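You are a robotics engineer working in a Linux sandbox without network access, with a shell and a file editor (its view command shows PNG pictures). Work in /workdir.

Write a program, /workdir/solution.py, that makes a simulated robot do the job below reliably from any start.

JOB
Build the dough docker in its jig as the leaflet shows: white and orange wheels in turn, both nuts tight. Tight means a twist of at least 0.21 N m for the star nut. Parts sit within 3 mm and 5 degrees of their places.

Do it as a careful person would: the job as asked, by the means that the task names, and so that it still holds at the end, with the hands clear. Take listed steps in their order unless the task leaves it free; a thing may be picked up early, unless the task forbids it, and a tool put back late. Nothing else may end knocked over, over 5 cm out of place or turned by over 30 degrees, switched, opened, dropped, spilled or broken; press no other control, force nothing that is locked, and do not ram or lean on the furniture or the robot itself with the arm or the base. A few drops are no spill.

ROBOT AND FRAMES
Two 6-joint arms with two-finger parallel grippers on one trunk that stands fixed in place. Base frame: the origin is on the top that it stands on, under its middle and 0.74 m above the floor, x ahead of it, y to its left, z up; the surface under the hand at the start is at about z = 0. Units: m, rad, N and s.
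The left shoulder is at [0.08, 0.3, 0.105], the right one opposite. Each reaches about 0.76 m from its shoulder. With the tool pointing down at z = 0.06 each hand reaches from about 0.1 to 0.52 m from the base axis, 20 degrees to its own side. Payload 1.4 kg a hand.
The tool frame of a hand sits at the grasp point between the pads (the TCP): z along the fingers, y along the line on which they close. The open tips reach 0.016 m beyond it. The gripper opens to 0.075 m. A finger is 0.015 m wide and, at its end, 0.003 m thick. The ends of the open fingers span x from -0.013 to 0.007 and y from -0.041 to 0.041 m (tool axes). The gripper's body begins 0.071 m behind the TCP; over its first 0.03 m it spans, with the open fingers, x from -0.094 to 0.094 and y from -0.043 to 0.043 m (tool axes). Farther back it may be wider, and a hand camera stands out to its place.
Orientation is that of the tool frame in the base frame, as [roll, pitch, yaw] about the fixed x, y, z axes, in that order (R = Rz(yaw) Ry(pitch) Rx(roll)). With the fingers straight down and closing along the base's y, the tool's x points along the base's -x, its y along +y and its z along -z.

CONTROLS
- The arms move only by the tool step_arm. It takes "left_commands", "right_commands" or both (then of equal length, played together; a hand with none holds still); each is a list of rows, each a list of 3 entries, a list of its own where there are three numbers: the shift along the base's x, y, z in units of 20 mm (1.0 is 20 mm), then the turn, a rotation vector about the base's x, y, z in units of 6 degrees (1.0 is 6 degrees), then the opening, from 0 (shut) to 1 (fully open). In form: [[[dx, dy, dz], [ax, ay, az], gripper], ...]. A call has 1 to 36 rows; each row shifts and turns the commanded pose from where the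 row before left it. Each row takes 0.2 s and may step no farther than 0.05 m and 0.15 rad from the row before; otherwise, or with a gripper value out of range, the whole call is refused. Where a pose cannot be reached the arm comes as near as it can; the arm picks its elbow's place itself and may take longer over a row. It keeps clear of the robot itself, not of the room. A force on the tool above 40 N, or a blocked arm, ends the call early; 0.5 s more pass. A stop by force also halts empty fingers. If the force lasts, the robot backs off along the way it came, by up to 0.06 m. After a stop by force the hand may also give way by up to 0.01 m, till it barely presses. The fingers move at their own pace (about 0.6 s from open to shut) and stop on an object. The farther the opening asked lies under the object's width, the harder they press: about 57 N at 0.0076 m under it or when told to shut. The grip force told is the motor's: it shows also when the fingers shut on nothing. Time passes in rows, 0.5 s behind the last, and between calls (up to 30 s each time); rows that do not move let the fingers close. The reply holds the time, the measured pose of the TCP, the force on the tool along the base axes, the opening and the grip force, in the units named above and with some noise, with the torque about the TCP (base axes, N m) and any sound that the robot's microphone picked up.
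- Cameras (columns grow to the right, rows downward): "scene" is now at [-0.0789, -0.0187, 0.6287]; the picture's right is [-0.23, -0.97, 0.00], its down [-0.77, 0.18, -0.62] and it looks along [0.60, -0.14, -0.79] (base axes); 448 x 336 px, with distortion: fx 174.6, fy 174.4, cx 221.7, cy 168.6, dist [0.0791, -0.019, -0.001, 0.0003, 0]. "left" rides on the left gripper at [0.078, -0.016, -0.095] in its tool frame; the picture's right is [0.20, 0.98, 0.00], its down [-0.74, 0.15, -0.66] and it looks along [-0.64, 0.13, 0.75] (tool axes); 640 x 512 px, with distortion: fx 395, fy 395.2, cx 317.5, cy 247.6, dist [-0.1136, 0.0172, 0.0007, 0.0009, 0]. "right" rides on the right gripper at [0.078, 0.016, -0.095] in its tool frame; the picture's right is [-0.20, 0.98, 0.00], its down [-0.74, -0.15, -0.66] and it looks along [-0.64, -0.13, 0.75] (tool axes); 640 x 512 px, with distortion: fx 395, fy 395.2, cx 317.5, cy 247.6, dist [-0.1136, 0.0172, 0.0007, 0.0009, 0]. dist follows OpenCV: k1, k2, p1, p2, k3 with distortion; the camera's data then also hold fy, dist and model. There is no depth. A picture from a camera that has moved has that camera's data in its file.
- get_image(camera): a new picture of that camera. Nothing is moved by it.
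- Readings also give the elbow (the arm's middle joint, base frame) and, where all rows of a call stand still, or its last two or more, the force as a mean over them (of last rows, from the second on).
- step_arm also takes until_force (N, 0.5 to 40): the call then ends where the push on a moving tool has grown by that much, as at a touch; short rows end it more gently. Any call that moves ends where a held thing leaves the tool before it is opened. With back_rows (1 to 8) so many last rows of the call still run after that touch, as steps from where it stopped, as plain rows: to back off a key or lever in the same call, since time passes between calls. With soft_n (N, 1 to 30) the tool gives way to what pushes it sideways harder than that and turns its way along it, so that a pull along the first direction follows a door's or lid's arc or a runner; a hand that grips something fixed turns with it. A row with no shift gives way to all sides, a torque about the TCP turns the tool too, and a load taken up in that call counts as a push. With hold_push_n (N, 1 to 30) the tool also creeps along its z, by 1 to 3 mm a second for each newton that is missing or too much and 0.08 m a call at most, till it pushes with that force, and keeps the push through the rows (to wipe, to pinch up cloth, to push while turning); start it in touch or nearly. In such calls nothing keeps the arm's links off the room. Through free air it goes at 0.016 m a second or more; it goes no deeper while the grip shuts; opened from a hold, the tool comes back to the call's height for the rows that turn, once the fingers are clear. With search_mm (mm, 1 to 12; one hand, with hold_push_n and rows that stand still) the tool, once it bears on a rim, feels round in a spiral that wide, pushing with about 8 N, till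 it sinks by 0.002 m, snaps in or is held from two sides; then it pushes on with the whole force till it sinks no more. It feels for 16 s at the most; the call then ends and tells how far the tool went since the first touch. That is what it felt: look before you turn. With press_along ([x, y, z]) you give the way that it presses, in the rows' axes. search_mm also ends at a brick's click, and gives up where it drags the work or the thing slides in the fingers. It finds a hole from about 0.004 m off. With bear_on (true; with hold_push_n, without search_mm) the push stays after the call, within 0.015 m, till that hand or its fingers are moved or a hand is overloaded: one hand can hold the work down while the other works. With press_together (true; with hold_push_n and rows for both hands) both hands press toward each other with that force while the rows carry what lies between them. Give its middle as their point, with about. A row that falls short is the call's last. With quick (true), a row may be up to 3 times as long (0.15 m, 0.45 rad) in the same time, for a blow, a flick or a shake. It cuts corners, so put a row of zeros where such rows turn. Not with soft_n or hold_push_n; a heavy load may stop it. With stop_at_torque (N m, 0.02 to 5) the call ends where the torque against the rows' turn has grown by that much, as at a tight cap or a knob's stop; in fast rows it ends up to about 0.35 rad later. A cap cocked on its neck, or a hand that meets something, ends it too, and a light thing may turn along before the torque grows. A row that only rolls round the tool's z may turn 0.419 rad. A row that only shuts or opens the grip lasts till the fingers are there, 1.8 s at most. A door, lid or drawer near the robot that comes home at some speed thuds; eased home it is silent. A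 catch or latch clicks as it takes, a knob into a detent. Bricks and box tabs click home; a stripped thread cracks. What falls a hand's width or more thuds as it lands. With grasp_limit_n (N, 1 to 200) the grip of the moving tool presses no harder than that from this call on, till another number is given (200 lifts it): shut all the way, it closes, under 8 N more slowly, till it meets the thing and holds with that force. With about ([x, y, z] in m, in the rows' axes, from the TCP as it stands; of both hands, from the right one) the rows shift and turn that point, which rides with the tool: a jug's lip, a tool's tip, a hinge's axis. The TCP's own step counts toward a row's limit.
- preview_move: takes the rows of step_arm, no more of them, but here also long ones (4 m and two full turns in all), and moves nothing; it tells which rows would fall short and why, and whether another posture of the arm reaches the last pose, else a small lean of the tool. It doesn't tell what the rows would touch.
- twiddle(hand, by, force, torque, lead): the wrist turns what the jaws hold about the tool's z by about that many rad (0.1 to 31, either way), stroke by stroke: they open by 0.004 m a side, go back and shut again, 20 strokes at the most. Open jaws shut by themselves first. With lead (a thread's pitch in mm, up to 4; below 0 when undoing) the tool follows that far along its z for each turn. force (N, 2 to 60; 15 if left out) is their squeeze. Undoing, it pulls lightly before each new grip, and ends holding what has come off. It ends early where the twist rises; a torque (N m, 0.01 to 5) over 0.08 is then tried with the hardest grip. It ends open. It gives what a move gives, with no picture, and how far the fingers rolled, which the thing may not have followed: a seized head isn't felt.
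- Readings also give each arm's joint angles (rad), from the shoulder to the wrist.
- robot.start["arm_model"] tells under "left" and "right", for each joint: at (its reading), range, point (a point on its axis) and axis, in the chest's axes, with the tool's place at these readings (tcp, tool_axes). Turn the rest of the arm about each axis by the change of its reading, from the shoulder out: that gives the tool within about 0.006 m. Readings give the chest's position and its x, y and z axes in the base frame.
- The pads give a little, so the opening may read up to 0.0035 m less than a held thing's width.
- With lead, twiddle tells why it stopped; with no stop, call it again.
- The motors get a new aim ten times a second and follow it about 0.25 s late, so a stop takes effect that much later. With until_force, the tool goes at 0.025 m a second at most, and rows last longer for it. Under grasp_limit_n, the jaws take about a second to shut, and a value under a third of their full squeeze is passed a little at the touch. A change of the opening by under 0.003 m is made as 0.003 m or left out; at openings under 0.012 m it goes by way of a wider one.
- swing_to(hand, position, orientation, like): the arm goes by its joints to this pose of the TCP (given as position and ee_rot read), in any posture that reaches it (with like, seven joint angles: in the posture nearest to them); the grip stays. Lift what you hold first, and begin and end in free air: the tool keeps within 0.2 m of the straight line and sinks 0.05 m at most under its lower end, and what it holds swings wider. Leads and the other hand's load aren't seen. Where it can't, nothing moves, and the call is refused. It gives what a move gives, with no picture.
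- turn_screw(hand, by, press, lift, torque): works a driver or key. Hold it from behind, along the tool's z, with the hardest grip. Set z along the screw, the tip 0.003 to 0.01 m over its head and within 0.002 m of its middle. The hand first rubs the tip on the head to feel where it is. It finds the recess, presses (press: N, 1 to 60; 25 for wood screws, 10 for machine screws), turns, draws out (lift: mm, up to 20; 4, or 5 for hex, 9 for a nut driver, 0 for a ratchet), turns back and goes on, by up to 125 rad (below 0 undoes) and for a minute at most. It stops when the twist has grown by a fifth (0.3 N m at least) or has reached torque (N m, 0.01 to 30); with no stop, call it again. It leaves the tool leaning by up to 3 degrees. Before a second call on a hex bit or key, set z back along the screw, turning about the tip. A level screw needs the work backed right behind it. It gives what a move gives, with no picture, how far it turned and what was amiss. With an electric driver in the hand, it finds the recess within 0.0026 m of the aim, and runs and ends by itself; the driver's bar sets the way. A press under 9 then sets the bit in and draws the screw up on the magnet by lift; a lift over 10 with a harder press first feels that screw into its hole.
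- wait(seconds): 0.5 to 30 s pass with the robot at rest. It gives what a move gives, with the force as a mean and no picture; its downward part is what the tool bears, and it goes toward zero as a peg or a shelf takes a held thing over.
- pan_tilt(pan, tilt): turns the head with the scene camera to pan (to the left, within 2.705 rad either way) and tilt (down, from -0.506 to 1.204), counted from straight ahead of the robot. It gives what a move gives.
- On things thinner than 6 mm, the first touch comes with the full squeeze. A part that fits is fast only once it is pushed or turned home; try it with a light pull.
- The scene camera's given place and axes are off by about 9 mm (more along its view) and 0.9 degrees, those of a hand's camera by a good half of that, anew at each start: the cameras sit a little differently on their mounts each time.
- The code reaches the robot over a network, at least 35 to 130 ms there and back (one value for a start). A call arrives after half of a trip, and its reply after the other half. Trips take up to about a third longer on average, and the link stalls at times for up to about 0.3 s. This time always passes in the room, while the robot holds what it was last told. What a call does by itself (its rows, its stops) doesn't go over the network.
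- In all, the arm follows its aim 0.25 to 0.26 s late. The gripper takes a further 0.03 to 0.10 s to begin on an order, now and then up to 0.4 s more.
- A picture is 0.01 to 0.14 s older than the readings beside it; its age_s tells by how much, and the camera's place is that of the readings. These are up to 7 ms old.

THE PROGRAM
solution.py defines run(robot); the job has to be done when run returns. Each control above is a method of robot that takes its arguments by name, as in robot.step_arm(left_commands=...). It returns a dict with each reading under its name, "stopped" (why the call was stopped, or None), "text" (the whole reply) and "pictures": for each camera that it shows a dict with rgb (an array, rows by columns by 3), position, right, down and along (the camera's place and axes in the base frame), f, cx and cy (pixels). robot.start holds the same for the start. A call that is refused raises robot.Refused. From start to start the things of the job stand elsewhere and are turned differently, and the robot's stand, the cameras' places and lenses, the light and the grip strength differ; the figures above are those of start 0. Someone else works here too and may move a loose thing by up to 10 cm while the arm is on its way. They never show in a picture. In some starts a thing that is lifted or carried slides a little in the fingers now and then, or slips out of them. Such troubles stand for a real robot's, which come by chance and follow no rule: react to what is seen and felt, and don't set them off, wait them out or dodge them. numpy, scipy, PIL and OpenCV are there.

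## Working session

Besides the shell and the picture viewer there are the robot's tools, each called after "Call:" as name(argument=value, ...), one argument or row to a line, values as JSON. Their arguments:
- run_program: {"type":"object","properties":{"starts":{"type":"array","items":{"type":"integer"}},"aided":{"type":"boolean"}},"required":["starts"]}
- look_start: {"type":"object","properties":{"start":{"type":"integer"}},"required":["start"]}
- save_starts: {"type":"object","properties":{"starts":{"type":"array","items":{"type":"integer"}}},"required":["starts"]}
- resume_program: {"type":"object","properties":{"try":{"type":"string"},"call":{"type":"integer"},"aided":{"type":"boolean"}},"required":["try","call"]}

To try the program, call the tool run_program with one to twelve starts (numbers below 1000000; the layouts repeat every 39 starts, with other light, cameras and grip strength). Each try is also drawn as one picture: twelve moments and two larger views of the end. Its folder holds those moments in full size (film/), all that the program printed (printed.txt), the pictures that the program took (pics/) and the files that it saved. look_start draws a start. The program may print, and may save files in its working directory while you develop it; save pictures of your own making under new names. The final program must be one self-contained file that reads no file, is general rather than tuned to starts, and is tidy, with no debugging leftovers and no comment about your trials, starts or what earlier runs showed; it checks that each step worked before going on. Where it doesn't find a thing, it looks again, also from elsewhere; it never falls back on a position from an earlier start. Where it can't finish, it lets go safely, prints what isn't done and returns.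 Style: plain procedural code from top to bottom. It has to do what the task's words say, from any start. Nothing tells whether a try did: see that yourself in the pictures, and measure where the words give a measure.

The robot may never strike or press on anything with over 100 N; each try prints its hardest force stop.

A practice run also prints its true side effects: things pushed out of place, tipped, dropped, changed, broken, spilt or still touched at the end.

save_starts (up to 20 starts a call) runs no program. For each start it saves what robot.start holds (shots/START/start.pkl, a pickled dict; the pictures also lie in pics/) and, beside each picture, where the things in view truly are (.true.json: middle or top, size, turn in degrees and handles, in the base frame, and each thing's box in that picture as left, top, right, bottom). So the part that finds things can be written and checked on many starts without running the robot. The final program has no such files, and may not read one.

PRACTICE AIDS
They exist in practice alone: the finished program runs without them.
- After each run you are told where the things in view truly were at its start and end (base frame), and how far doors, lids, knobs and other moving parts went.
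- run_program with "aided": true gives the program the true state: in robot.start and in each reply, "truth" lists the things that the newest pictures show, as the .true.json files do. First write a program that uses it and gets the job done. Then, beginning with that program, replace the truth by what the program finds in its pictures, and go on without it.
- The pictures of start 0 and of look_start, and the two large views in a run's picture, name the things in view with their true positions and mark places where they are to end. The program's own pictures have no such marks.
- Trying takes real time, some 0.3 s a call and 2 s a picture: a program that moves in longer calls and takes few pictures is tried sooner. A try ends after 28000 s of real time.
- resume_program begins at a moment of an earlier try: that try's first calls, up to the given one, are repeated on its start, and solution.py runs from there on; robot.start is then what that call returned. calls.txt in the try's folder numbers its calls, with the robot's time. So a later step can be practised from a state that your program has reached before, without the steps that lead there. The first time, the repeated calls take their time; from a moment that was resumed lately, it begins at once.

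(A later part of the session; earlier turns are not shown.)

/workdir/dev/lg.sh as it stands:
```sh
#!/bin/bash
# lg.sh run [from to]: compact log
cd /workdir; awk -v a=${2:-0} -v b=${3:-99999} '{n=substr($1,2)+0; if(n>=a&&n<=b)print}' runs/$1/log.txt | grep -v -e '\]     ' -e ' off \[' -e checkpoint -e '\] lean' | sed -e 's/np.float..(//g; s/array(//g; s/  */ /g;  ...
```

```bash
cd /workdir && for d in runs/038_*; do echo "== $d"; grep -h "filled" $d/log.txt | cut -c1-140; done
```

```text
== runs/038_start117
[264 630s]   filled ['whi2bla7', 'bla10']
[555 1244s]   filled ['whi10', 'whi9']
== runs/038_start163
[203 423s]   filled ['whi3bla6', 'bla9']
[492 1012s]   filled ['whi9', 'whi9']
== runs/038_start180
[265 643s]   filled ['whi1bla8', 'bla10']
[644 1470s]   filled ['whi9', 'whi10']
== runs/038_start187
[319 739s]   filled ['whi4bla5', 'bla10']
[923 1927s]   filled ['whi6bla3', 'whi6bla3']
== runs/038_start235
[254 612s]   filled ['bla10', 'bla9']
[749 1600s]   filled ['whi7bla2', 'whi9']
== runs/038_start240
[207 463s]   filled ['bla10', 'bla10']
[522 1151s]   filled ['whi1blu2bla5', 'whi2blu7']
== runs/038_start251
[177 403s]   filled ['bla9', 'bla9']
[523 1119s]   filled ['whi7blu1', 'whi10']
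== runs/038_start270
[269 595s]   filled ['whi3bla6', 'whi4bla5']
[609 1303s]   filled ['whi4bla4', 'whi8bla1']
== runs/038_start271
[214 472s]   filled ['bla10', 'whi3bla6']
[471 1006s]   filled ['whi9', 'whi9']
== runs/038_start272
[209 464s]   filled ['whi1bla8', 'bla10']
[477 994s]   filled ['whi1bla7', 'whi7bla2']
== runs/038_start273
[287 652s]   filled ['whi3bla6', 'bla6bro3']
[583 1263s]   filled ['whi7blu1', 'whi8blu1']
== runs/038_start274
[261 618s]   filled ['bla10', 'bla6bro3']
[582 1259s]   filled ['whi7bla2', 'whi10']
```

```bash
cd /workdir && for d in runs/038_*; do echo "== $d"; grep -h "holes" $d/log.txt | grep -E "holes \['[^']*', '" | sed 's/.*holes//' | tr '\n' ' ' | cut -c1-600; echo; done; python dev/t113.py '038' 2>&1 | tail -30
```

```text
== runs/038_start117
 ['blu10', 'blu9']  ['blu10', 'blu10'] 

== runs/038_start163
 ['blu10', 'whi1blu8']  ['blu6bla3', 'whi2blu7']  ['blu10', 'blu10']  ['blu10', 'blu10'] 

== runs/038_start180
 ['blu10', 'blu10']  ['blu10', 'blu8'] 

== runs/038_start187
 ['blu7bla2', 'whi4blu5']  ['blu8bla1', 'whi4blu5']  ['blu7bla2', 'whi4blu5']  ['blu10', 'whi1blu4bla4']  ['blu10', 'whi1blu4bla4']  ['blu10', 'whi1blu4bla3']  ['blu10', 'whi2blu4bla3']  ['blu10', 'whi1blu4bla3']  ['blu10', 'whi1blu4bla4']  ['blu10', 'whi1blu4bla3']  ['blu10', 'whi2blu3bla4']  ['blu10', 'whi1blu7bla1'] 

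== runs/038_start235
 ['blu6bla3', 'whi4blu5']  ['blu3bla6', 'whi1blu7']  ['blu3bla6', 'whi5blu2bla1']  ['blu4bla5', 'whi5blu2bla1']  ['blu4bla5', 'whi4blu3bla1']  ['blu4bla5', 'whi5blu2bla1']  ['blu4bla5', 'whi5blu2bla1'] 

== runs/038_start240
 ['blu2bla7', 'whi5blu4']  ['blu2bla7', 'whi5blu4']  ['blu9', 'blu10'] 

== runs/038_start251
 ['blu9', 'blu10']  ['blu10', 'whi1blu8']  ['blu10', 'whi1blu8'] 

== runs/038_start270
 ['blu2bla7', 'whi5blu4']  ['blu10', 'blu10'] 

== runs/038_start271
 ['blu4bla5', 'whi3blu5']  ['blu1bla8', 'whi5blu4']  ['blu10', 'blu10'] 

== runs/038_start272
 ['blu10', 'blu9']  ['blu10', 'blu10'] 

== runs/038_start273
 ['blu10', 'whi1blu8']  ['blu10', 'whi1blu8']  ['blu10', 'blu10'] 

== runs/038_start274
 ['blu10', 'whi3blu6']  ['whi1blu1bla6', 'whi5blu4']  ['blu2bla7', 'whi6blu3'] 

bolt 0
 first round arm 0 l 6 ok 5 median [0.4  0.05] mean [-0.07  0.07] sd [0.77 0.12] lean 0
 first round arm 0 r 6 ok 6 median [ 0.5  -0.05] mean [0.67 0.05] sd [0.69 0.87] lean 0
 first round arm 1 l 8 ok 7 median [-0.05  0.2 ] mean [0.04 0.26] sd [0.98 0.82] lean 0
 first round arm 1 r 5 ok 4 median [ 0.4 -0.3] mean [ 0.82 -0.46] sd [1.03 0.41] lean 0
 by x [(-3.55, [0, 1]), (-1.55, [1, 5]), (-0.55, [8, 9]), (0.45, [16, 17]), (1.45, [10, 11]), (2.45, [0, 2])]
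 by y [(-1, [6, 7]), (0, [21, 21]), (1, [7, 9])]
bolt 1
 first round arm 0 l 5 ok 3 median [ 0.8 -0.1] mean [ 0.6  -0.34] sd [0.4  0.48] lean 0
 first round arm 0 r 6 ok 4 median [0.3  0.45] mean [0.63 0.13] sd [0.9  1.03] lean 0
 first round arm 1 l 7 ok 4 median [-1.2  0. ] mean [-1.77 -0.17] sd [3.62 1.24] lean 0
 first round arm 1 r 4 ok 4 median [-0.2 -0.1] mean [ 0.05 -0.45] sd [0.43 0.79] lean 0
 by x [(-3.2, [1, 1]), (-2.2, [1, 2]), (-1.2, [3, 4]), (-0.2, [10, 11]), (0.8, [6, 10]), (1.8, [2, 3]), (2.8, [0, 1])]
 by y [(-2, [1, 2]), (-1, [1, 1]), (0, [10, 16]), (1, [8, 8])]
```

```bash
cd /workdir && cat src/k_nut.py src/l_run.py src/i_take.py
```

```text
# ---------------------------------------------------------------- tightening the nuts
# The wrist cannot point straight down at this height, so the tilted hand swings round the bolt.

PITCH = 0.00125
TIGHT = 0.42  # N m over the wrist's own friction


def plan_strokes(nut):
    """The cost, the hand, its pose on the nut and the azimuths between which a stroke goes best."""
    step, options = 10 * DEG, []
    for hand in WORLD["hands"]:
        for tilt, steps, dislike in ((30, 12, 0), (34, 12, 3), (30, 9, 4), (34, 9, 6)):
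            hold = holds_of([0], [tilt], GRIPS["nut"]["spots"])[0][0]
            tools = pose(nut["seat"][:3, 3], turn(Z, np.arange(36) * step)) @ hold
            margin, room = columns(hand, tools, np.array([[0, NUT_CATCHES, 0.035]]), opening(nut), [nut])
            cost = strain(margin.min(1), np.minimum(room.min(1) + 0.005, 0.008))
            cost = np.max([np.roll(cost, i) for i in range(steps + 1)], axis=0) + dislike
            options.append((cost.min(), hand, hold, cost.argmin() * step, (cost.argmin() - steps) * step))
    return min(options, key=lambda option: option[0])


def swing(robot, hand, hold, start, end, centre, sink=0.0):
    """Swings the hand round the vertical through a point. It gives the twist that is then felt, clockwise."""
    share = np.linspace(0, 1, int(abs(end - start) / 0.14) + 2)[1:]
    poses = pose(centre - np.outer(share, sink * Z), turn(Z, start + share * (end - start)))
    follow(robot, hand, backward(hand, poses @ hold))
    return ARM[hand]["reply"][hand + "_moment"][2]


def tighten(robot, nut, height):
    """Runs a nut down from this height over its seat with a grip that slips, then twists it tight with a firm one."""
    cost, hand, hold, first, last = plan_strokes(nut)
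    centre = nut["seat"][:3, 3] + height * Z
    print("strokes", cost, hand, first / DEG, last / DEG, np.arcsin(hold[2, 0]) / -DEG)  # DEV
    if not np.isfinite(cost):
        return False
    set_grip(robot, hand, 0.044)
    start = pose(centre, turn(Z, first)) @ hold
    if not travel(robot, hand, backward(hand, raised(start, 0.035 - height))) or not slide(robot, hand, start):
        return False
    stops = np.linspace(first, last, 5)
    friction = np.mean([swing(robot, hand, hold, a, b, centre) for a, b in zip(stops, stops[1:])])
    azimuth, flat, stiff, tight = last, heading(nut["pose"]) + 30 * DEG, height == 0, False
    for _ in range(70):
        if stiff:
            nut["pose"][:3, 3] = centre
            fit = fit_near(look(robot, hand), "nut", "black", nut["pose"], 0.005, np.arange(0, 60, 10) * DEG,
                           standing(0.002, 0.02), [])
            print("nut", fit and (fit["score"], mm(nut["seat"], fit["pose"])))  # DEV
            flat = heading(fit["pose"]) + 30 * DEG if fit else flat
        aligned = first - (first - flat + 1e-6) % (60 * DEG)
        reset_command(robot, hand)
        swing(robot, hand, hold, azimuth, aligned, centre)
        if set_grip(robot, hand, 0, 200 if stiff else 14) < 0.02:
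            break
        if stiff:
            for azimuth in np.arange(aligned, last, -3 * DEG)[1:]:
                twist = swing(robot, hand, hold, azimuth + 3 * DEG, azimuth, centre) - friction
                print("  firm %.0f %.2f" % (azimuth / DEG, twist), ARM[hand]["width"])  # DEV
                tight = twist > TIGHT
                if tight:
                    break
        else:
            azimuth, twist = last, swing(robot, hand, hold, aligned, last, centre, 0.0015) - friction
            print("stroke %.2f" % twist, "%.2f" % friction, ARM[hand]["width"], ARM[hand]["reply"][hand + "_finger_force"])  # DEV
        slipped = ARM[hand]["width"] < 0.027
        set_grip(robot, hand, 0.044)
        if tight:
            break
        height -= PITCH * (aligned - azimuth) / (2 * np.pi)
        centre[2] = nut["seat"][2, 3] + max(height, 0)
        flat, stiff = azimuth, twist > 0.12 or slipped or height < -0.002
    set_grip(robot, hand, 0.044)
    lift(robot, hand, 0.035)
    return tight and inspect(robot, hand, 6, nut, nut["seat"])


# ---------------------------------------------------------------- the job

AWKWARD = 15  # a flat part that costs more than this to take is first moved aside


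def put_back(robot):
    """Sets down what the hands hold: a bolt on a free spot, all else where it came from. True if they are empty then."""
    for hand in filter(holding, HANDS):
        thing = ARM[hand]["held"]
        where = choose_spot(hand, thing, inverse(thing["in hand"])) if thing["kind"] == "bolt" else thing["pose"]
        if where is not None:
            put_down(robot, hand, where)
    return not any(map(holding, HANDS))


def tidy_up(robot):
    """Stands fallen bolts up, and sets flat parts that lie on other things on the table. False if that goes wrong."""
    for thing in [thing for thing in WORLD["things"] if thing["kind"] != "handle" and not {"seat", "slot"} & set(thing)]:
        for _ in range(3):
            if (fallen(thing) or thing["pose"][2, 3] > 0.004) and not move_aside(robot, thing):
                return False
    return True


def clear_way(robot):
    """Moves aside the parts that would be hard to take once the docker stands in the jig."""
    for kind, colour in KINDS:
        for thing in loose(kind, colour):
            if put_back(robot) and cost_beside_stack(thing) > AWKWARD:
                move_aside(robot, thing)
    put_back(robot)


def confirm(robot, hand, thing, seat, height):
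    """Whether a part rests at a height over its seat. If it is not seen there, nor on the table, it looks once more."""
    thing["seat"] = seat
    if inspect(robot, hand, 4, thing, raised(seat, height)):
        return True
    del thing["seat"]
    if not look_around(robot, 0.0):
        WORLD["things"] = [other for other in WORLD["things"] if other is not thing] + [thing]
        thing["seat"] = seat
        if inspect(robot, hand, 8, thing, raised(seat, height)):
            return True
        del thing["seat"]
    return False


def fasten(robot, hand, nut, height):
    """Tightens a nut, trying again while it is seen on its bolt. One that has come off counts as loose."""
    for _ in range(3):
        if tighten(robot, nut, height):
            return True
        if not confirm(robot, hand, nut, nut["seat"], NUT_CATCHES / 2):
            break
        height = np.clip(nut["pose"][2, 3] - nut["seat"][2, 3], 0, NUT_CATCHES)
    return False


def add_part(robot, step, attempt):
    """Takes a part, puts it in its seat and looks whether it is there."""
    kind, colour, seat = *step[:2], seat_of(step)
    for may_move in (True, False):
        options = [(*choose_grip(thing, seat, attempt), thing) for thing in loose(kind, colour)]
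        cost, hand, hold, thing = min(options, key=lambda option: option[0], default=(np.inf, None, None, None))
        if not may_move or cost < 2 * AWKWARD or thing is None or "slot" in thing:
            break
        if not move_aside(robot, thing) and not put_back(robot):
            return False
    print("STEP", kind, colour, attempt, "cost %.1f" % cost, hand, hand and (azimuth_of(hold) // DEG, np.arcsin(np.linalg.norm(hold[:2, 2])) // DEG))  # DEV
    if not np.isfinite(cost):
        return False
    if take(robot, hand, thing, hold) or kind in LONG:
        for _ in range(3 if kind in LONG else 1):
            if holding(hand) and mount_part(robot, hand, seat):
                return confirm(robot, hand, thing, seat, NUT_CATCHES * (kind == "nut"))
    return False


def part_in(step):
    """The part that sits where a step puts one, if there is one."""
    return next((thing for thing in seated(step[0]) if np.allclose(thing["seat"], seat_of(step))), None)


def do_step(robot, step):
    """Does one step of the leaflet. After a mishap it finds all things anew and tries again."""
    hand = min(WORLD["hands"], key=lambda hand: gap(pose(BASE[hand]), WORLD["jig"]))
    for attempt in range(9):
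        checkpoint(STEPS.index(step))  # DEV
        height = NUT_CATCHES * (part_in(step) is None)
        ready = tidy_up(robot) or attempt % 3 == 2 and put_back(robot)
        added = ready and (part_in(step) or add_part(robot, step, attempt))
        if added and (step[0] != "nut" or fasten(robot, hand, part_in(step), height)):
            return True
        if not put_back(robot):
            return False
        look_around(robot, 0.06 * (attempt % 3 - 1))
        if len(seated("bolt")) == 2:
            inspect(robot, hand, 5)
    return False


def build(robot, steps):
    """Does steps in their order and strikes them off the list."""
    while steps and do_step(robot, steps[0]):
        steps.pop(0)


def withdraw(robot):
    """Sets down what a hand still holds, as low as it gets, and takes the hands clear."""
    put_back(robot)
    for hand in WORLD["hands"]:
        if holding(hand):
            path = straight_line(hand, raised(tool_pose(hand), -tool_pose(hand)[2, 3]), 0.004)
            path = path[np.cumprod(joint_margin(hand, path) > 0) > 0]
            room = rooms(hand, np.vstack([joints(hand), path]), ARM[hand]["width"], load=load_of(hand), floor=0).min(0)
            follow(robot, hand, np.vstack([joints(hand), path[np.cumprod(room[1:] > 0) > 0]]))
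            let_go(robot, hand, ARM[hand]["held"], held_pose(hand), LOW_THINGS)
        park(robot, hand)


def run(robot):
    # The first nut is twisted once more at the end, as the second one may have eased it.
    steps = STEPS + STEPS[-2:-1]
    try:
        if survey(robot):
            vs_truth(); show_cal()  # DEV
            clear_way(robot)
            build(robot, steps)
        else:
            print("The jig was not found.")
    except robot.Refused as refusal:
        print("The robot refused a move:", refusal)
    try:
        withdraw(robot)
    except robot.Refused as refusal:
        print("The robot refused to take its hands clear:", refusal)
    if steps:
        print("Not done:", ", ".join(f"{colour or 'long'} {kind}" for kind, colour, _, _ in steps))
    else:
        print("The docker is built and both nuts are tight.")
    say("left", len(steps))  # DEV


# ---------------------------------------------------------------- taking parts

def fit_thread(view, bolt, radius):
    """A standing bolt's pose, from the bright thread at its tip. Of two likely ones it takes the nearer."""
    model, blockers = SHAPES["thread"], in_the_way(view, [bolt])
    spread = np.diag([0.0004, 0.0004, 0.0007, radius / 0.15, radius / 0.15, 0.001])
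    starts = [search(view, model, bolt["pose"], reach, [0], None, blockers) for reach in (0.003, radius)]
    fits = [refine(view, model, start, bolt["pose"], spread, blockers, 2.5) for start in starts if start is not None]
    return max([fit for fit in fits if fit and fit["score"] > 0.5], default=None,
               key=lambda fit: fit["score"] - 0.12 / radius * np.linalg.norm(tip_of(fit) - tip_of(bolt)))


def locate(view, thing, radius=0.012):
    """Finds a loose thing anew, near its known place."""
    kind, where, blockers = thing["kind"], thing["pose"], in_the_way(view, [thing])
    if kind == "bolt" and not fallen(thing):
        fit = fit_thread(view, thing, radius)
    elif kind == "handle" and not fallen(thing):
        fit = fit_near(view, kind, "blue", where, radius, [0], np.diag([0.02, 0.02, 0.0015, 0.01, 0.01, 0.005]), blockers)
    elif kind in LONG:
        spread = effect_of_nudge(where, pose(apply(where, SHAPES[kind]["middle"]))) * [0.003, 0.003, 0.001, 0.01, 0.01, 0.03]
        fit = fit_near(view, kind, thing["colour"] or "white", where, 0.004, np.arange(-2, 3) * DEG, spread, blockers, 0.1)
    else:
        fit = fit_near(view, kind, thing["colour"], where, radius, np.arange(-12, 13, 4) * DEG, standing(0.0015, 0.008), blockers)
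    print("located", kind, fit and (round(float(fit["score"]), 2), mm(thing["pose"], fit["pose"])))  # DEV
    if fit:
        thing["pose"] = fit["pose"]
    else:
        WORLD["missed"].append(thing["pose"][:3, 3])
    return fit is not None


def upright(thing, height):
    """A thing's pose, set level without moving the point at this height on its axis. A fallen one stays as it is."""
    point = apply(thing["pose"], height * Z)
    return thing["pose"] if fallen(thing) else pose(point - height * Z, turn(Z, heading(thing["pose"])))


def holding(hand):
    """Whether the jaws still have their part."""
    arm = ARM[hand]
    if arm["held"] is not None and arm["width"] < 0.5 * GRIPS[arm["held"]["kind"]]["width"]:
        print("The", arm["held"]["kind"], "has slipped out of the fingers.")
        arm["held"] = None
    return arm["held"] is not None


def held_pose(hand):
    return tool_pose(hand) @ ARM[hand]["held"]["in hand"]


def carrying(hand, where):
    """The tool pose that has the held part at this pose."""
    return where @ inverse(ARM[hand]["held"]["in hand"])


def bolt_slide(view, in_hand):
    """How far a held bolt has slid along its axis, by the dark ring at which its thread begins; None if that is not seen."""
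    where = view["tool"] @ in_hand
    heights = np.arange(min(apply(inverse(in_hand), TIP)[2], THREAD_START - 0.012), 0.147, 0.00025)
    eye = apply(inverse(where), view["camera"][:3, 3])
    around = np.arctan2(eye[1], eye[0]) + np.linspace(-0.5, 0.5, 9)
    skin = heights[:, None, None] * Z + 0.004 * np.c_[np.cos(around), np.sin(around), 0 * around]
    pixels = to_pixels(view, apply(where, skin.reshape(-1, 3))).reshape(len(heights), -1, 2).astype(np.float32)
    tones = cv2.remap(tones_of(view), pixels, None, cv2.INTER_LINEAR)[..., 2]
    rough = np.abs(tones[4:] - tones[:-4]).mean(1)
    starts = [i for i in range(16, len(rough)) if rough[i] > 0.1 > rough[i - 16:i].max()]
    return THREAD_START - heights[starts[0] + rough[starts[0]:starts[0] + 7].argmax() + 2] if starts else None


def locate_in_hand(view):
    """Finds how the held part lies between the fingers: as it was gripped or, if that fits far worse, slid or swung."""
    if not holding(view["hand"]):
        return False
    thing = ARM[view["hand"]]["held"]
    slid = bolt_slide(view, thing["in hand"]) if thing["kind"] == "bolt" and thing["in hand"][2, 2] < -0.8 else None
    print("  ring", slid and round(slid * 1000, 1)) if thing["kind"] == "bolt" else None  # DEV
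    if slid is not None and abs(slid) > 0.0015:
        for key in ("in hand", "as gripped"):
            thing[key] = thing[key] @ pose(-slid * Z)
    model, gripped = SHAPES[thing["kind"]], view["tool"] @ thing["as gripped"]
    blockers = in_the_way(view, [thing, "jig"] + loose("rack", "wood"))
    pads = inverse(thing["as gripped"]) @ pose(TIP)
    shift, spin = {"bolt": (0.0008, 0.05), "handle": (0.001, 0.005), "side arm": (0.001, 0.03)}.get(thing["kind"], (0.002, 0.1))

    def fitted(start, expected, shift, swing):
        spread = np.c_[effect_of_nudge(np.eye(4), pads) * [shift, 0.0006, shift, 0.012, swing, 0.012], spin * np.eye(6)[5]]
        fit = None if start is None else refine(view, model, start, expected, spread, blockers, 5, 0.3)
        return (fit["score"] * min(fit["count"] / 35, 1), fit["pose"]) if fit else (0, None)

    score, where = fitted(view["tool"] @ thing["in hand"], gripped, shift, 0.015)
    if score < 0.66:
        slips = np.arange(0, 0.006 + 0.5 * model["half"][2], 0.0035) if slid is None else [0]
        guesses = [raised(gripped @ pads @ pose(rotation=turn(Y, swing * DEG)) @ inverse(pads), -slip)
                   for swing in range(-18, 19, 6) for slip in slips]
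        yaws = np.array([-1, 0, 1]) * spin if slid is None else np.arange(-45, 45, 7.5) * DEG
        other = max((fitted(search(view, model, guess, 0.008, yaws, thing["colour"], blockers), guess, 0.004, 0.1)
                     for guess in guesses), key=lambda fit: fit[0])
        print("  wide %.2f %.2f" % (score, other[0]), other[1] is not None and mm(gripped, other[1]))  # DEV
        if other[0] > score + 0.15:
            score, where = other
            thing["as gripped"] = inverse(view["tool"]) @ where
    print("in hand %.2f %.2f" % (score, score), where is not None and mm(gripped, where))  # DEV
    if score > 0.4:
        thing["in hand"] = inverse(view["tool"]) @ where
    return score > 0.4


def squared(in_hand, kind, height):
    """A part's pose in the hand once the shutting jaws have centred it and turned its flats to them."""
    if kind in ("side arm", "nut"):
        period = 2 * np.pi / GRIPS[kind]["turns"]
        askew = np.arctan2(in_hand[1, 1], in_hand[1, 0]) - np.pi / 2 - GRIPS[kind]["azimuths"][0] * DEG
        in_hand = spun(in_hand, (askew + period / 2) % period - period / 2)
    return pose(-apply(in_hand, height * Z)[1] * Y) @ in_hand


def lift_height(thing):
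    """How far a thing goes straight up or down at its place on the table or in the rack."""
    return {"bolt": 0.03, "handle": 0.06}.get(thing["kind"], 0.025)


def take(robot, hand, thing, hold):
    """Picks a thing up with the hand at this pose on it. False if it is not there or does not come along."""
    kind, arm, height = thing["kind"], ARM[hand], apply(hold, TIP)[2]
    set_grip(robot, hand, opening(thing, hold))
    thing["handled"] = True
    goal = upright(thing, height) @ hold
    for _ in range(3):
        expected, hover = goal, hover_height(thing, goal)
        if not travel(robot, hand, backward(hand, raised(goal, hover))) or not locate(look(robot, hand), thing):
            return False
        goal = upright(thing, height) @ hold
        if np.linalg.norm(goal[:3, 3] - expected[:3, 3]) < 0.005:
            break
    there = slide(robot, hand, raised(goal, hover - 0.004), free=True) and slide(robot, hand, raised(goal, 0.002), free=True)
    if there:
        settle(robot, hand, raised(goal, -0.001 * fallen(thing)), TIP, (1.2, 1.2, 0.7), 4)
        there = np.linalg.norm(apply(tool_pose(hand), TIP) - apply(goal, TIP)) < 0.004
    print("at grip", mm(goal, tool_pose(hand)))  # DEV
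    if not there or abs(set_grip(robot, hand, 0) + 0.001 - GRIPS[kind]["width"]) > 0.004:
        set_grip(robot, hand, opening(thing, hold))
        lift(robot, hand, hover)
        return False
    thing["in hand"] = thing["as gripped"] = squared(inverse(tool_pose(hand)) @ thing["pose"], kind, height)
    arm["held"] = thing
    for _ in range(3):
        short = thing["pose"][2, 3] + lift_height(thing) - held_pose(hand)[2, 3]
        if short > 0.006:
            lift(robot, hand, short)
            if not locate_in_hand(look(robot, hand)):
                return False
    return True


def let_go(robot, hand, thing, where, top=0.0):
    """Opens the jaws and lifts them over the part, which is then at this pose, and over the height `top`."""
    ARM[hand]["held"], thing["pose"] = None, where
    set_grip(robot, hand, opening(thing, inverse(thing["in hand"])))
    tool = tool_pose(hand)
    lift(robot, hand, max(hover_height(thing, tool), top + 0.016 - apply(tool, TIP)[2], 0.001))


def put_down(robot, hand, where):
    """Sets the held part on the table or, if it is the handle, back on its peg."""
    thing = ARM[hand]["held"]
    if not travel(robot, hand, backward(hand, carrying(hand, raised(where, lift_height(thing))))):
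        return False
    locate_in_hand(look(robot, hand))
    if not holding(hand):
        return False
    if thing["kind"] == "bolt":
        thing.pop("slot", None)
    slide(robot, hand, carrying(hand, raised(where, 0.006)), 0.005, free=True)
    slide(robot, hand, carrying(hand, raised(where, -0.003 if thing["kind"] == "bolt" else -0.001)), 0.003)
    let_go(robot, hand, thing, where)
    return True


def drag_out(robot, thing):
    """Drags a flat part that the fingers cannot get round a little way over the table."""
    cost, hand, tool, shift = choose_drag(thing)
    print("drag", thing["kind"], cost, hand, shift, hand and (azimuth_of(tool) / DEG, np.arcsin(tool[2, 0]) / -DEG))  # DEV
    if not np.isfinite(cost):
        return False
    set_grip(robot, hand, 0)
    expected = thing["pose"][:3, 3]
    if not travel(robot, hand, backward(hand, raised(tool, 0.025))) or not locate(look(robot, hand), thing):
        return False
    tool = pose(thing["pose"][:3, 3] - expected) @ tool
    slide(robot, hand, raised(tool, 0.004), 0.005, free=True)
    if settle(robot, hand, raised(tool, 0.003), TIP, (1, 1, 1), 4) and press(robot, hand, tool, TIP, -2.5 * Z):
        press(robot, hand, pose(shift) @ tool, TIP, 1.5 * shift / np.linalg.norm(shift) - 2.5 * Z)
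    lift(robot, hand, 0.025)
    thing["pose"] = pose(shift / 2) @ thing["pose"]
    return locate(look(robot, hand), thing, 0.025)


def move_aside(robot, thing):
    """Moves a part that lies awkwardly to a spot where it can be taken well."""
    for may_drag in [True] * 3 * (thing["kind"] not in LONG) + [False]:
        cost, hand, hold = choose_any_grip(thing)
        if np.isfinite(cost) or not (may_drag and drag_out(robot, thing)):
            break
    spot = choose_spot(hand, thing, hold) if np.isfinite(cost) else None
    print("move aside", thing["kind"], thing["pose"][:2, 3], cost, hand, spot is not None and spot[:2, 3])  # DEV
    return spot is not None and take(robot, hand, thing, hold) and put_down(robot, hand, spot)
```

```bash
cd /workdir && cat dev/mont.py; python dev/mont.py m.jpg 4 0.45 0 runs/038_start240/v_0522.jpg runs/038_start272/v_0477.jpg runs/038_start270/v_0609.jpg runs/038_start187/v_0923.jpg runs/038_start240/v_0207.jpg runs/038_start273/v_0287.jpg runs/038_start117/v_0264.jpg runs/038_start117/v_0555.jpg
```

```text
import sys,cv2,numpy as np
# usage: mont.py out cols scale flip files...
out,cols,sc,flip=sys.argv[1],int(sys.argv[2]),float(sys.argv[3]),int(sys.argv[4])
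ims=[]
for f in sys.argv[5:]:
    im=cv2.imread(f)
    if flip: im=im[::-1,::-1].copy()
    im=cv2.resize(im,None,fx=sc,fy=sc,interpolation=cv2.INTER_CUBIC if sc>1 else cv2.INTER_AREA)
    cv2.putText(im,'/'.join(f.split('/')[-3::2])[:-4],(3,14),0,0.45,(0,255,255),1); ims.append(im)
H=max(i.shape[0] for i in ims);W=max(i.shape[1] for i in ims)
ims=[cv2.copyMakeBorder(i,0,H-i.shape[0],0,W-i.shape[1],cv2.BORDER_CONSTANT) for i in ims]
while len(ims)%cols: ims.append(np.zeros_like(ims[0]))
cv2.imwrite(out,np.vstack([np.hstack(ims[i:i+cols]) for i in range(0,len(ims),cols)]))
```

View /workdir/m.jpg

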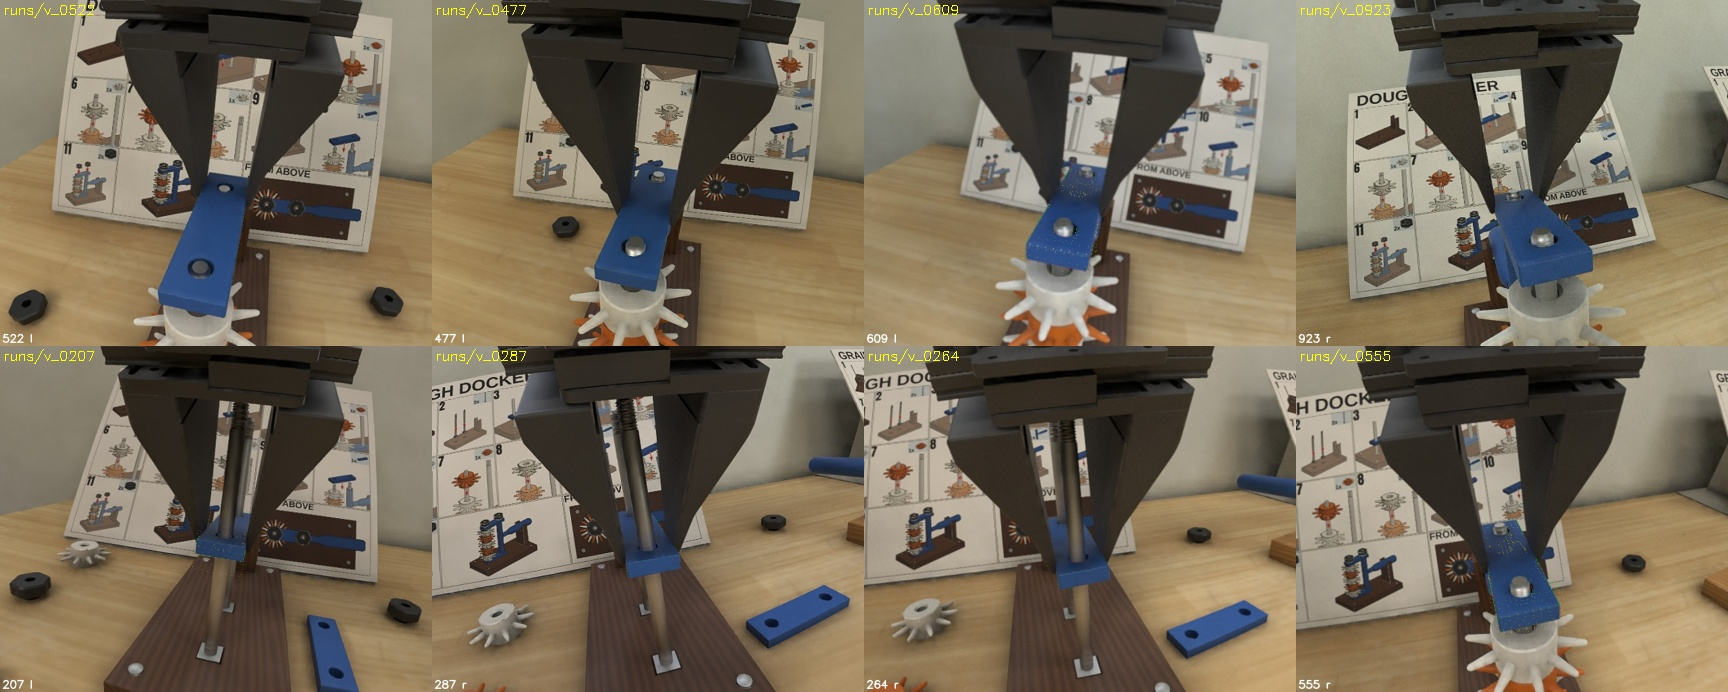

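```bash
cd /workdir && grep -n "STEP side arm" runs/037_start180/log.txt | cut -c1-100; W=170 dev/lg.sh 037_start180 | awk '/STEP side arm/{c++} c>=2' | grep -v -E '\] (over|pecked|in hand|entered|refused)' | head -90
```

```text
50:[219 576s] STEP side arm blue 0 cost 17.3 right (np.float64(-0.0), np.float64(24.0))
147:[518 1219s] STEP side arm blue 0 cost 1.3 right (np.float64(-0.0), np.float64(29.0))
155:[603 1399s] STEP side arm blue 1 cost 2.7 right (np.float64(-0.0), np.float64(29.0))
[518] STEP side arm blue 0 cost 1.3 right (-0.0), 29.0))
[522] located side arm None
[522] look around
[594] found 13
[603] tip 2 0.00 2 [-0.06 0.02 -0.1]
[603] tip 2 0.00 2 [-0.2 -0.53 -0.16]
[603] STEP side arm blue 1 cost 2.7 right (-0.0), 29.0))
[610] located side arm (0.82, [0.6 , 1.32, -1.62, 0.03, -0.03, 0.67]))
[617] at grip [-0.73 -0.77 -0.06 0.23 -0.34 -0.03]
[620] wide 0.61 0.61 [0.15 -0.46 0.72 0.14 0.01 -0.59]
[628] tips (-0.0, -0.02) [1, 1] [0.29 -0.31 0.56 0.53 1.54 1.59]
[643] tips (-0.0, -0.02) [1, 1] [-0.58 0.24 -0.06 -2.05 8.72 -0.15]
[661] tips (-0.0, -0.02) [1, 1] [-0.31 -0.04 -0.03 -1.48 1.28 -0.2]
[693] tips (0.02, 0.04) [1, 1] [-0.27 -0.41 -0.02 -1.99 0.24 -0.27]
[713] tips (-0.0, -0.02) [1, 1] [-0.13 0.34 -0.02 4.77 -0.32 0.72]
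[733] tips (-0.0, -0.02) [1, 1] [0.22 -0.5 0.03 2.9 2.25 0.48]
[755] tips (-0.0, -0.02) [1, 1] [0.11 0.22 0.01 1.7 0.05 0.27]
[774] tips (-0.0, -0.02) [1, 1] [-0.14 0.22 -0.02 0.89 1.61 0.15]
[792] tips (-0.0, -0.02) [1, 1] [-0.13 -0.11 -0.01 4.29 2.49 0.7]
[814] tips (-0.0, -0.02) [1, 1] [0.45 0.51 0.04 -10.69 7.86 -1.34]
[827] down [-0.68 0.42 10.34 0.02 0.11 0.11] 0.00 [-1.9 -4.1 -2.4 0.04 -0.08 -0.04]
[832] inspect side arm (0.77, [-3.34, 3.27, -0.94, 0.72, -3.65, 3.71]))
[836] tip 2 0.00 2 [-3.79 -0.42 -0.13]
[842] tip 4 0.03 2 [14.99 -0.04 -0.04]
[842] STEP nut black 0 cost 2.3 right (89.0), 27.0))
[846] located nut (0.87, [-0.3 , 0.04, -0.01, 0.01, 0.02, 0.8]))
[851] at grip [-0.59 -1. 0.36 0.26 -0.13 -0.04]
[860] tips (-0.0, 0.02) [1] [0.15 -0.02 0.24]
[872] inspect nut (0.93, [6.93, 0.49, -2.58, -1.06, 1.45, -64.2]))
[876] tip 2 0.03 2 [-12.31 -0.7 -0.18]
[876] strokes 4.87 left 0.0 -90.0 29.99
[891] stroke 0.05 0.05 0.03 10.0
[896] stroke 0.04 0.05 0.03 12.5
[901] stroke 0.02 0.05 0.03 13.4
[906] stroke 0.01 0.05 0.03 12.3
[911] stroke 0.04 0.05 0.03 13.9
[916] stroke 0.04 0.05 0.03 12.2
[921] stroke 0.05 0.05 0.03 11.2
[926] stroke 0.05 0.05 0.03 10.1
[931] stroke 0.03 0.05 0.03 9.5
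[936] stroke 0.04 0.05 0.03 8.8
[941] stroke 0.07 0.05 0.03 13.7
[946] stroke 0.02 0.05 0.03 13.2
[951] stroke 0.06 0.05 0.03 8.7
[956] stroke 0.02 0.05 0.03 10.3
[961] stroke 0.00 0.05 0.03 10.1
[966] stroke 0.05 0.05 0.03 10.4
[971] stroke 0.03 0.05 0.03 9.5
[976] stroke 0.06 0.05 0.03 9.7
[981] stroke 0.04 0.05 0.03 8.9
[986] stroke 0.06 0.05 0.03 8.3
[991] stroke 0.02 0.05 0.03 11.2
[996] stroke 0.00 0.05 0.03 12.7
[1001] stroke 0.04 0.05 0.03 10.4
[1006] stroke -0.01 0.05 0.03 10.9
[1011] stroke 0.06 0.05 0.03 10.5
[1016] stroke 0.04 0.05 0.03 10.0
[1021] stroke 0.02 0.05 0.03 9.0
[1026] stroke 0.03 0.05 0.03 9.1
[1031] stroke 0.07 0.05 0.03 9.6
[1036] stroke 0.04 0.05 0.03 8.9
[1041] stroke 0.01 0.05 0.03 11.9
[1046] stroke 0.00 0.05 0.03 9.8
[1051] stroke 0.03 0.05 0.03 11.5
[1056] stroke 0.02 0.05 0.03 12.6
[1061] stroke 0.05 0.05 0.03 9.5
[1066] stroke 0.03 0.05 0.03 8.4
[1071] stroke 0.05 0.05 0.03 9.0
[1076] stroke 0.05 0.05 0.03 9.2
[1081] stroke 0.10 0.05 0.03 11.1
[1086] stroke 0.03 0.05 0.03 12.7
[1091] stroke 0.25 0.05 0.03 12.0
[1093] nut (0.83), [3.04, -1.28, -1.27, -1.44, 0.86, -36.04]))
[1097] firm -9 0.19 0.03
[1098] firm -12 0.25 0.03
[1099] firm -15 0.31 0.03
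[1100] firm -18 0.34 0.03
[1101] firm -21 0.34 0.03
[1102] firm -24 0.41 0.03
[1103] firm -27 0.46 0.03
[1109] inspect nut (0.95, [3.16, 0.22, 0.22, -0.29, 0.95, -52.79]))
[1113] tip 2 0.03 2 [-16.94 0.87 -0.41]
[1113] STEP nut black 0 cost 1.2 right (150.0), 22.0))
[1121] located nut (0.96, [1.53, 0.2 , 0.35, 0.1 , -0.05, -0.04]))
[1125] at grip [-0.11 -0.34 -0.02 0.07 0.09 0.39]
[1133] tips (0, 0) [1] [0.91 -1.02 0.65]
[1146] inspect nut None
[1150] inspect nut None
[1153] inspect nut None
[1156] inspect nut None
```

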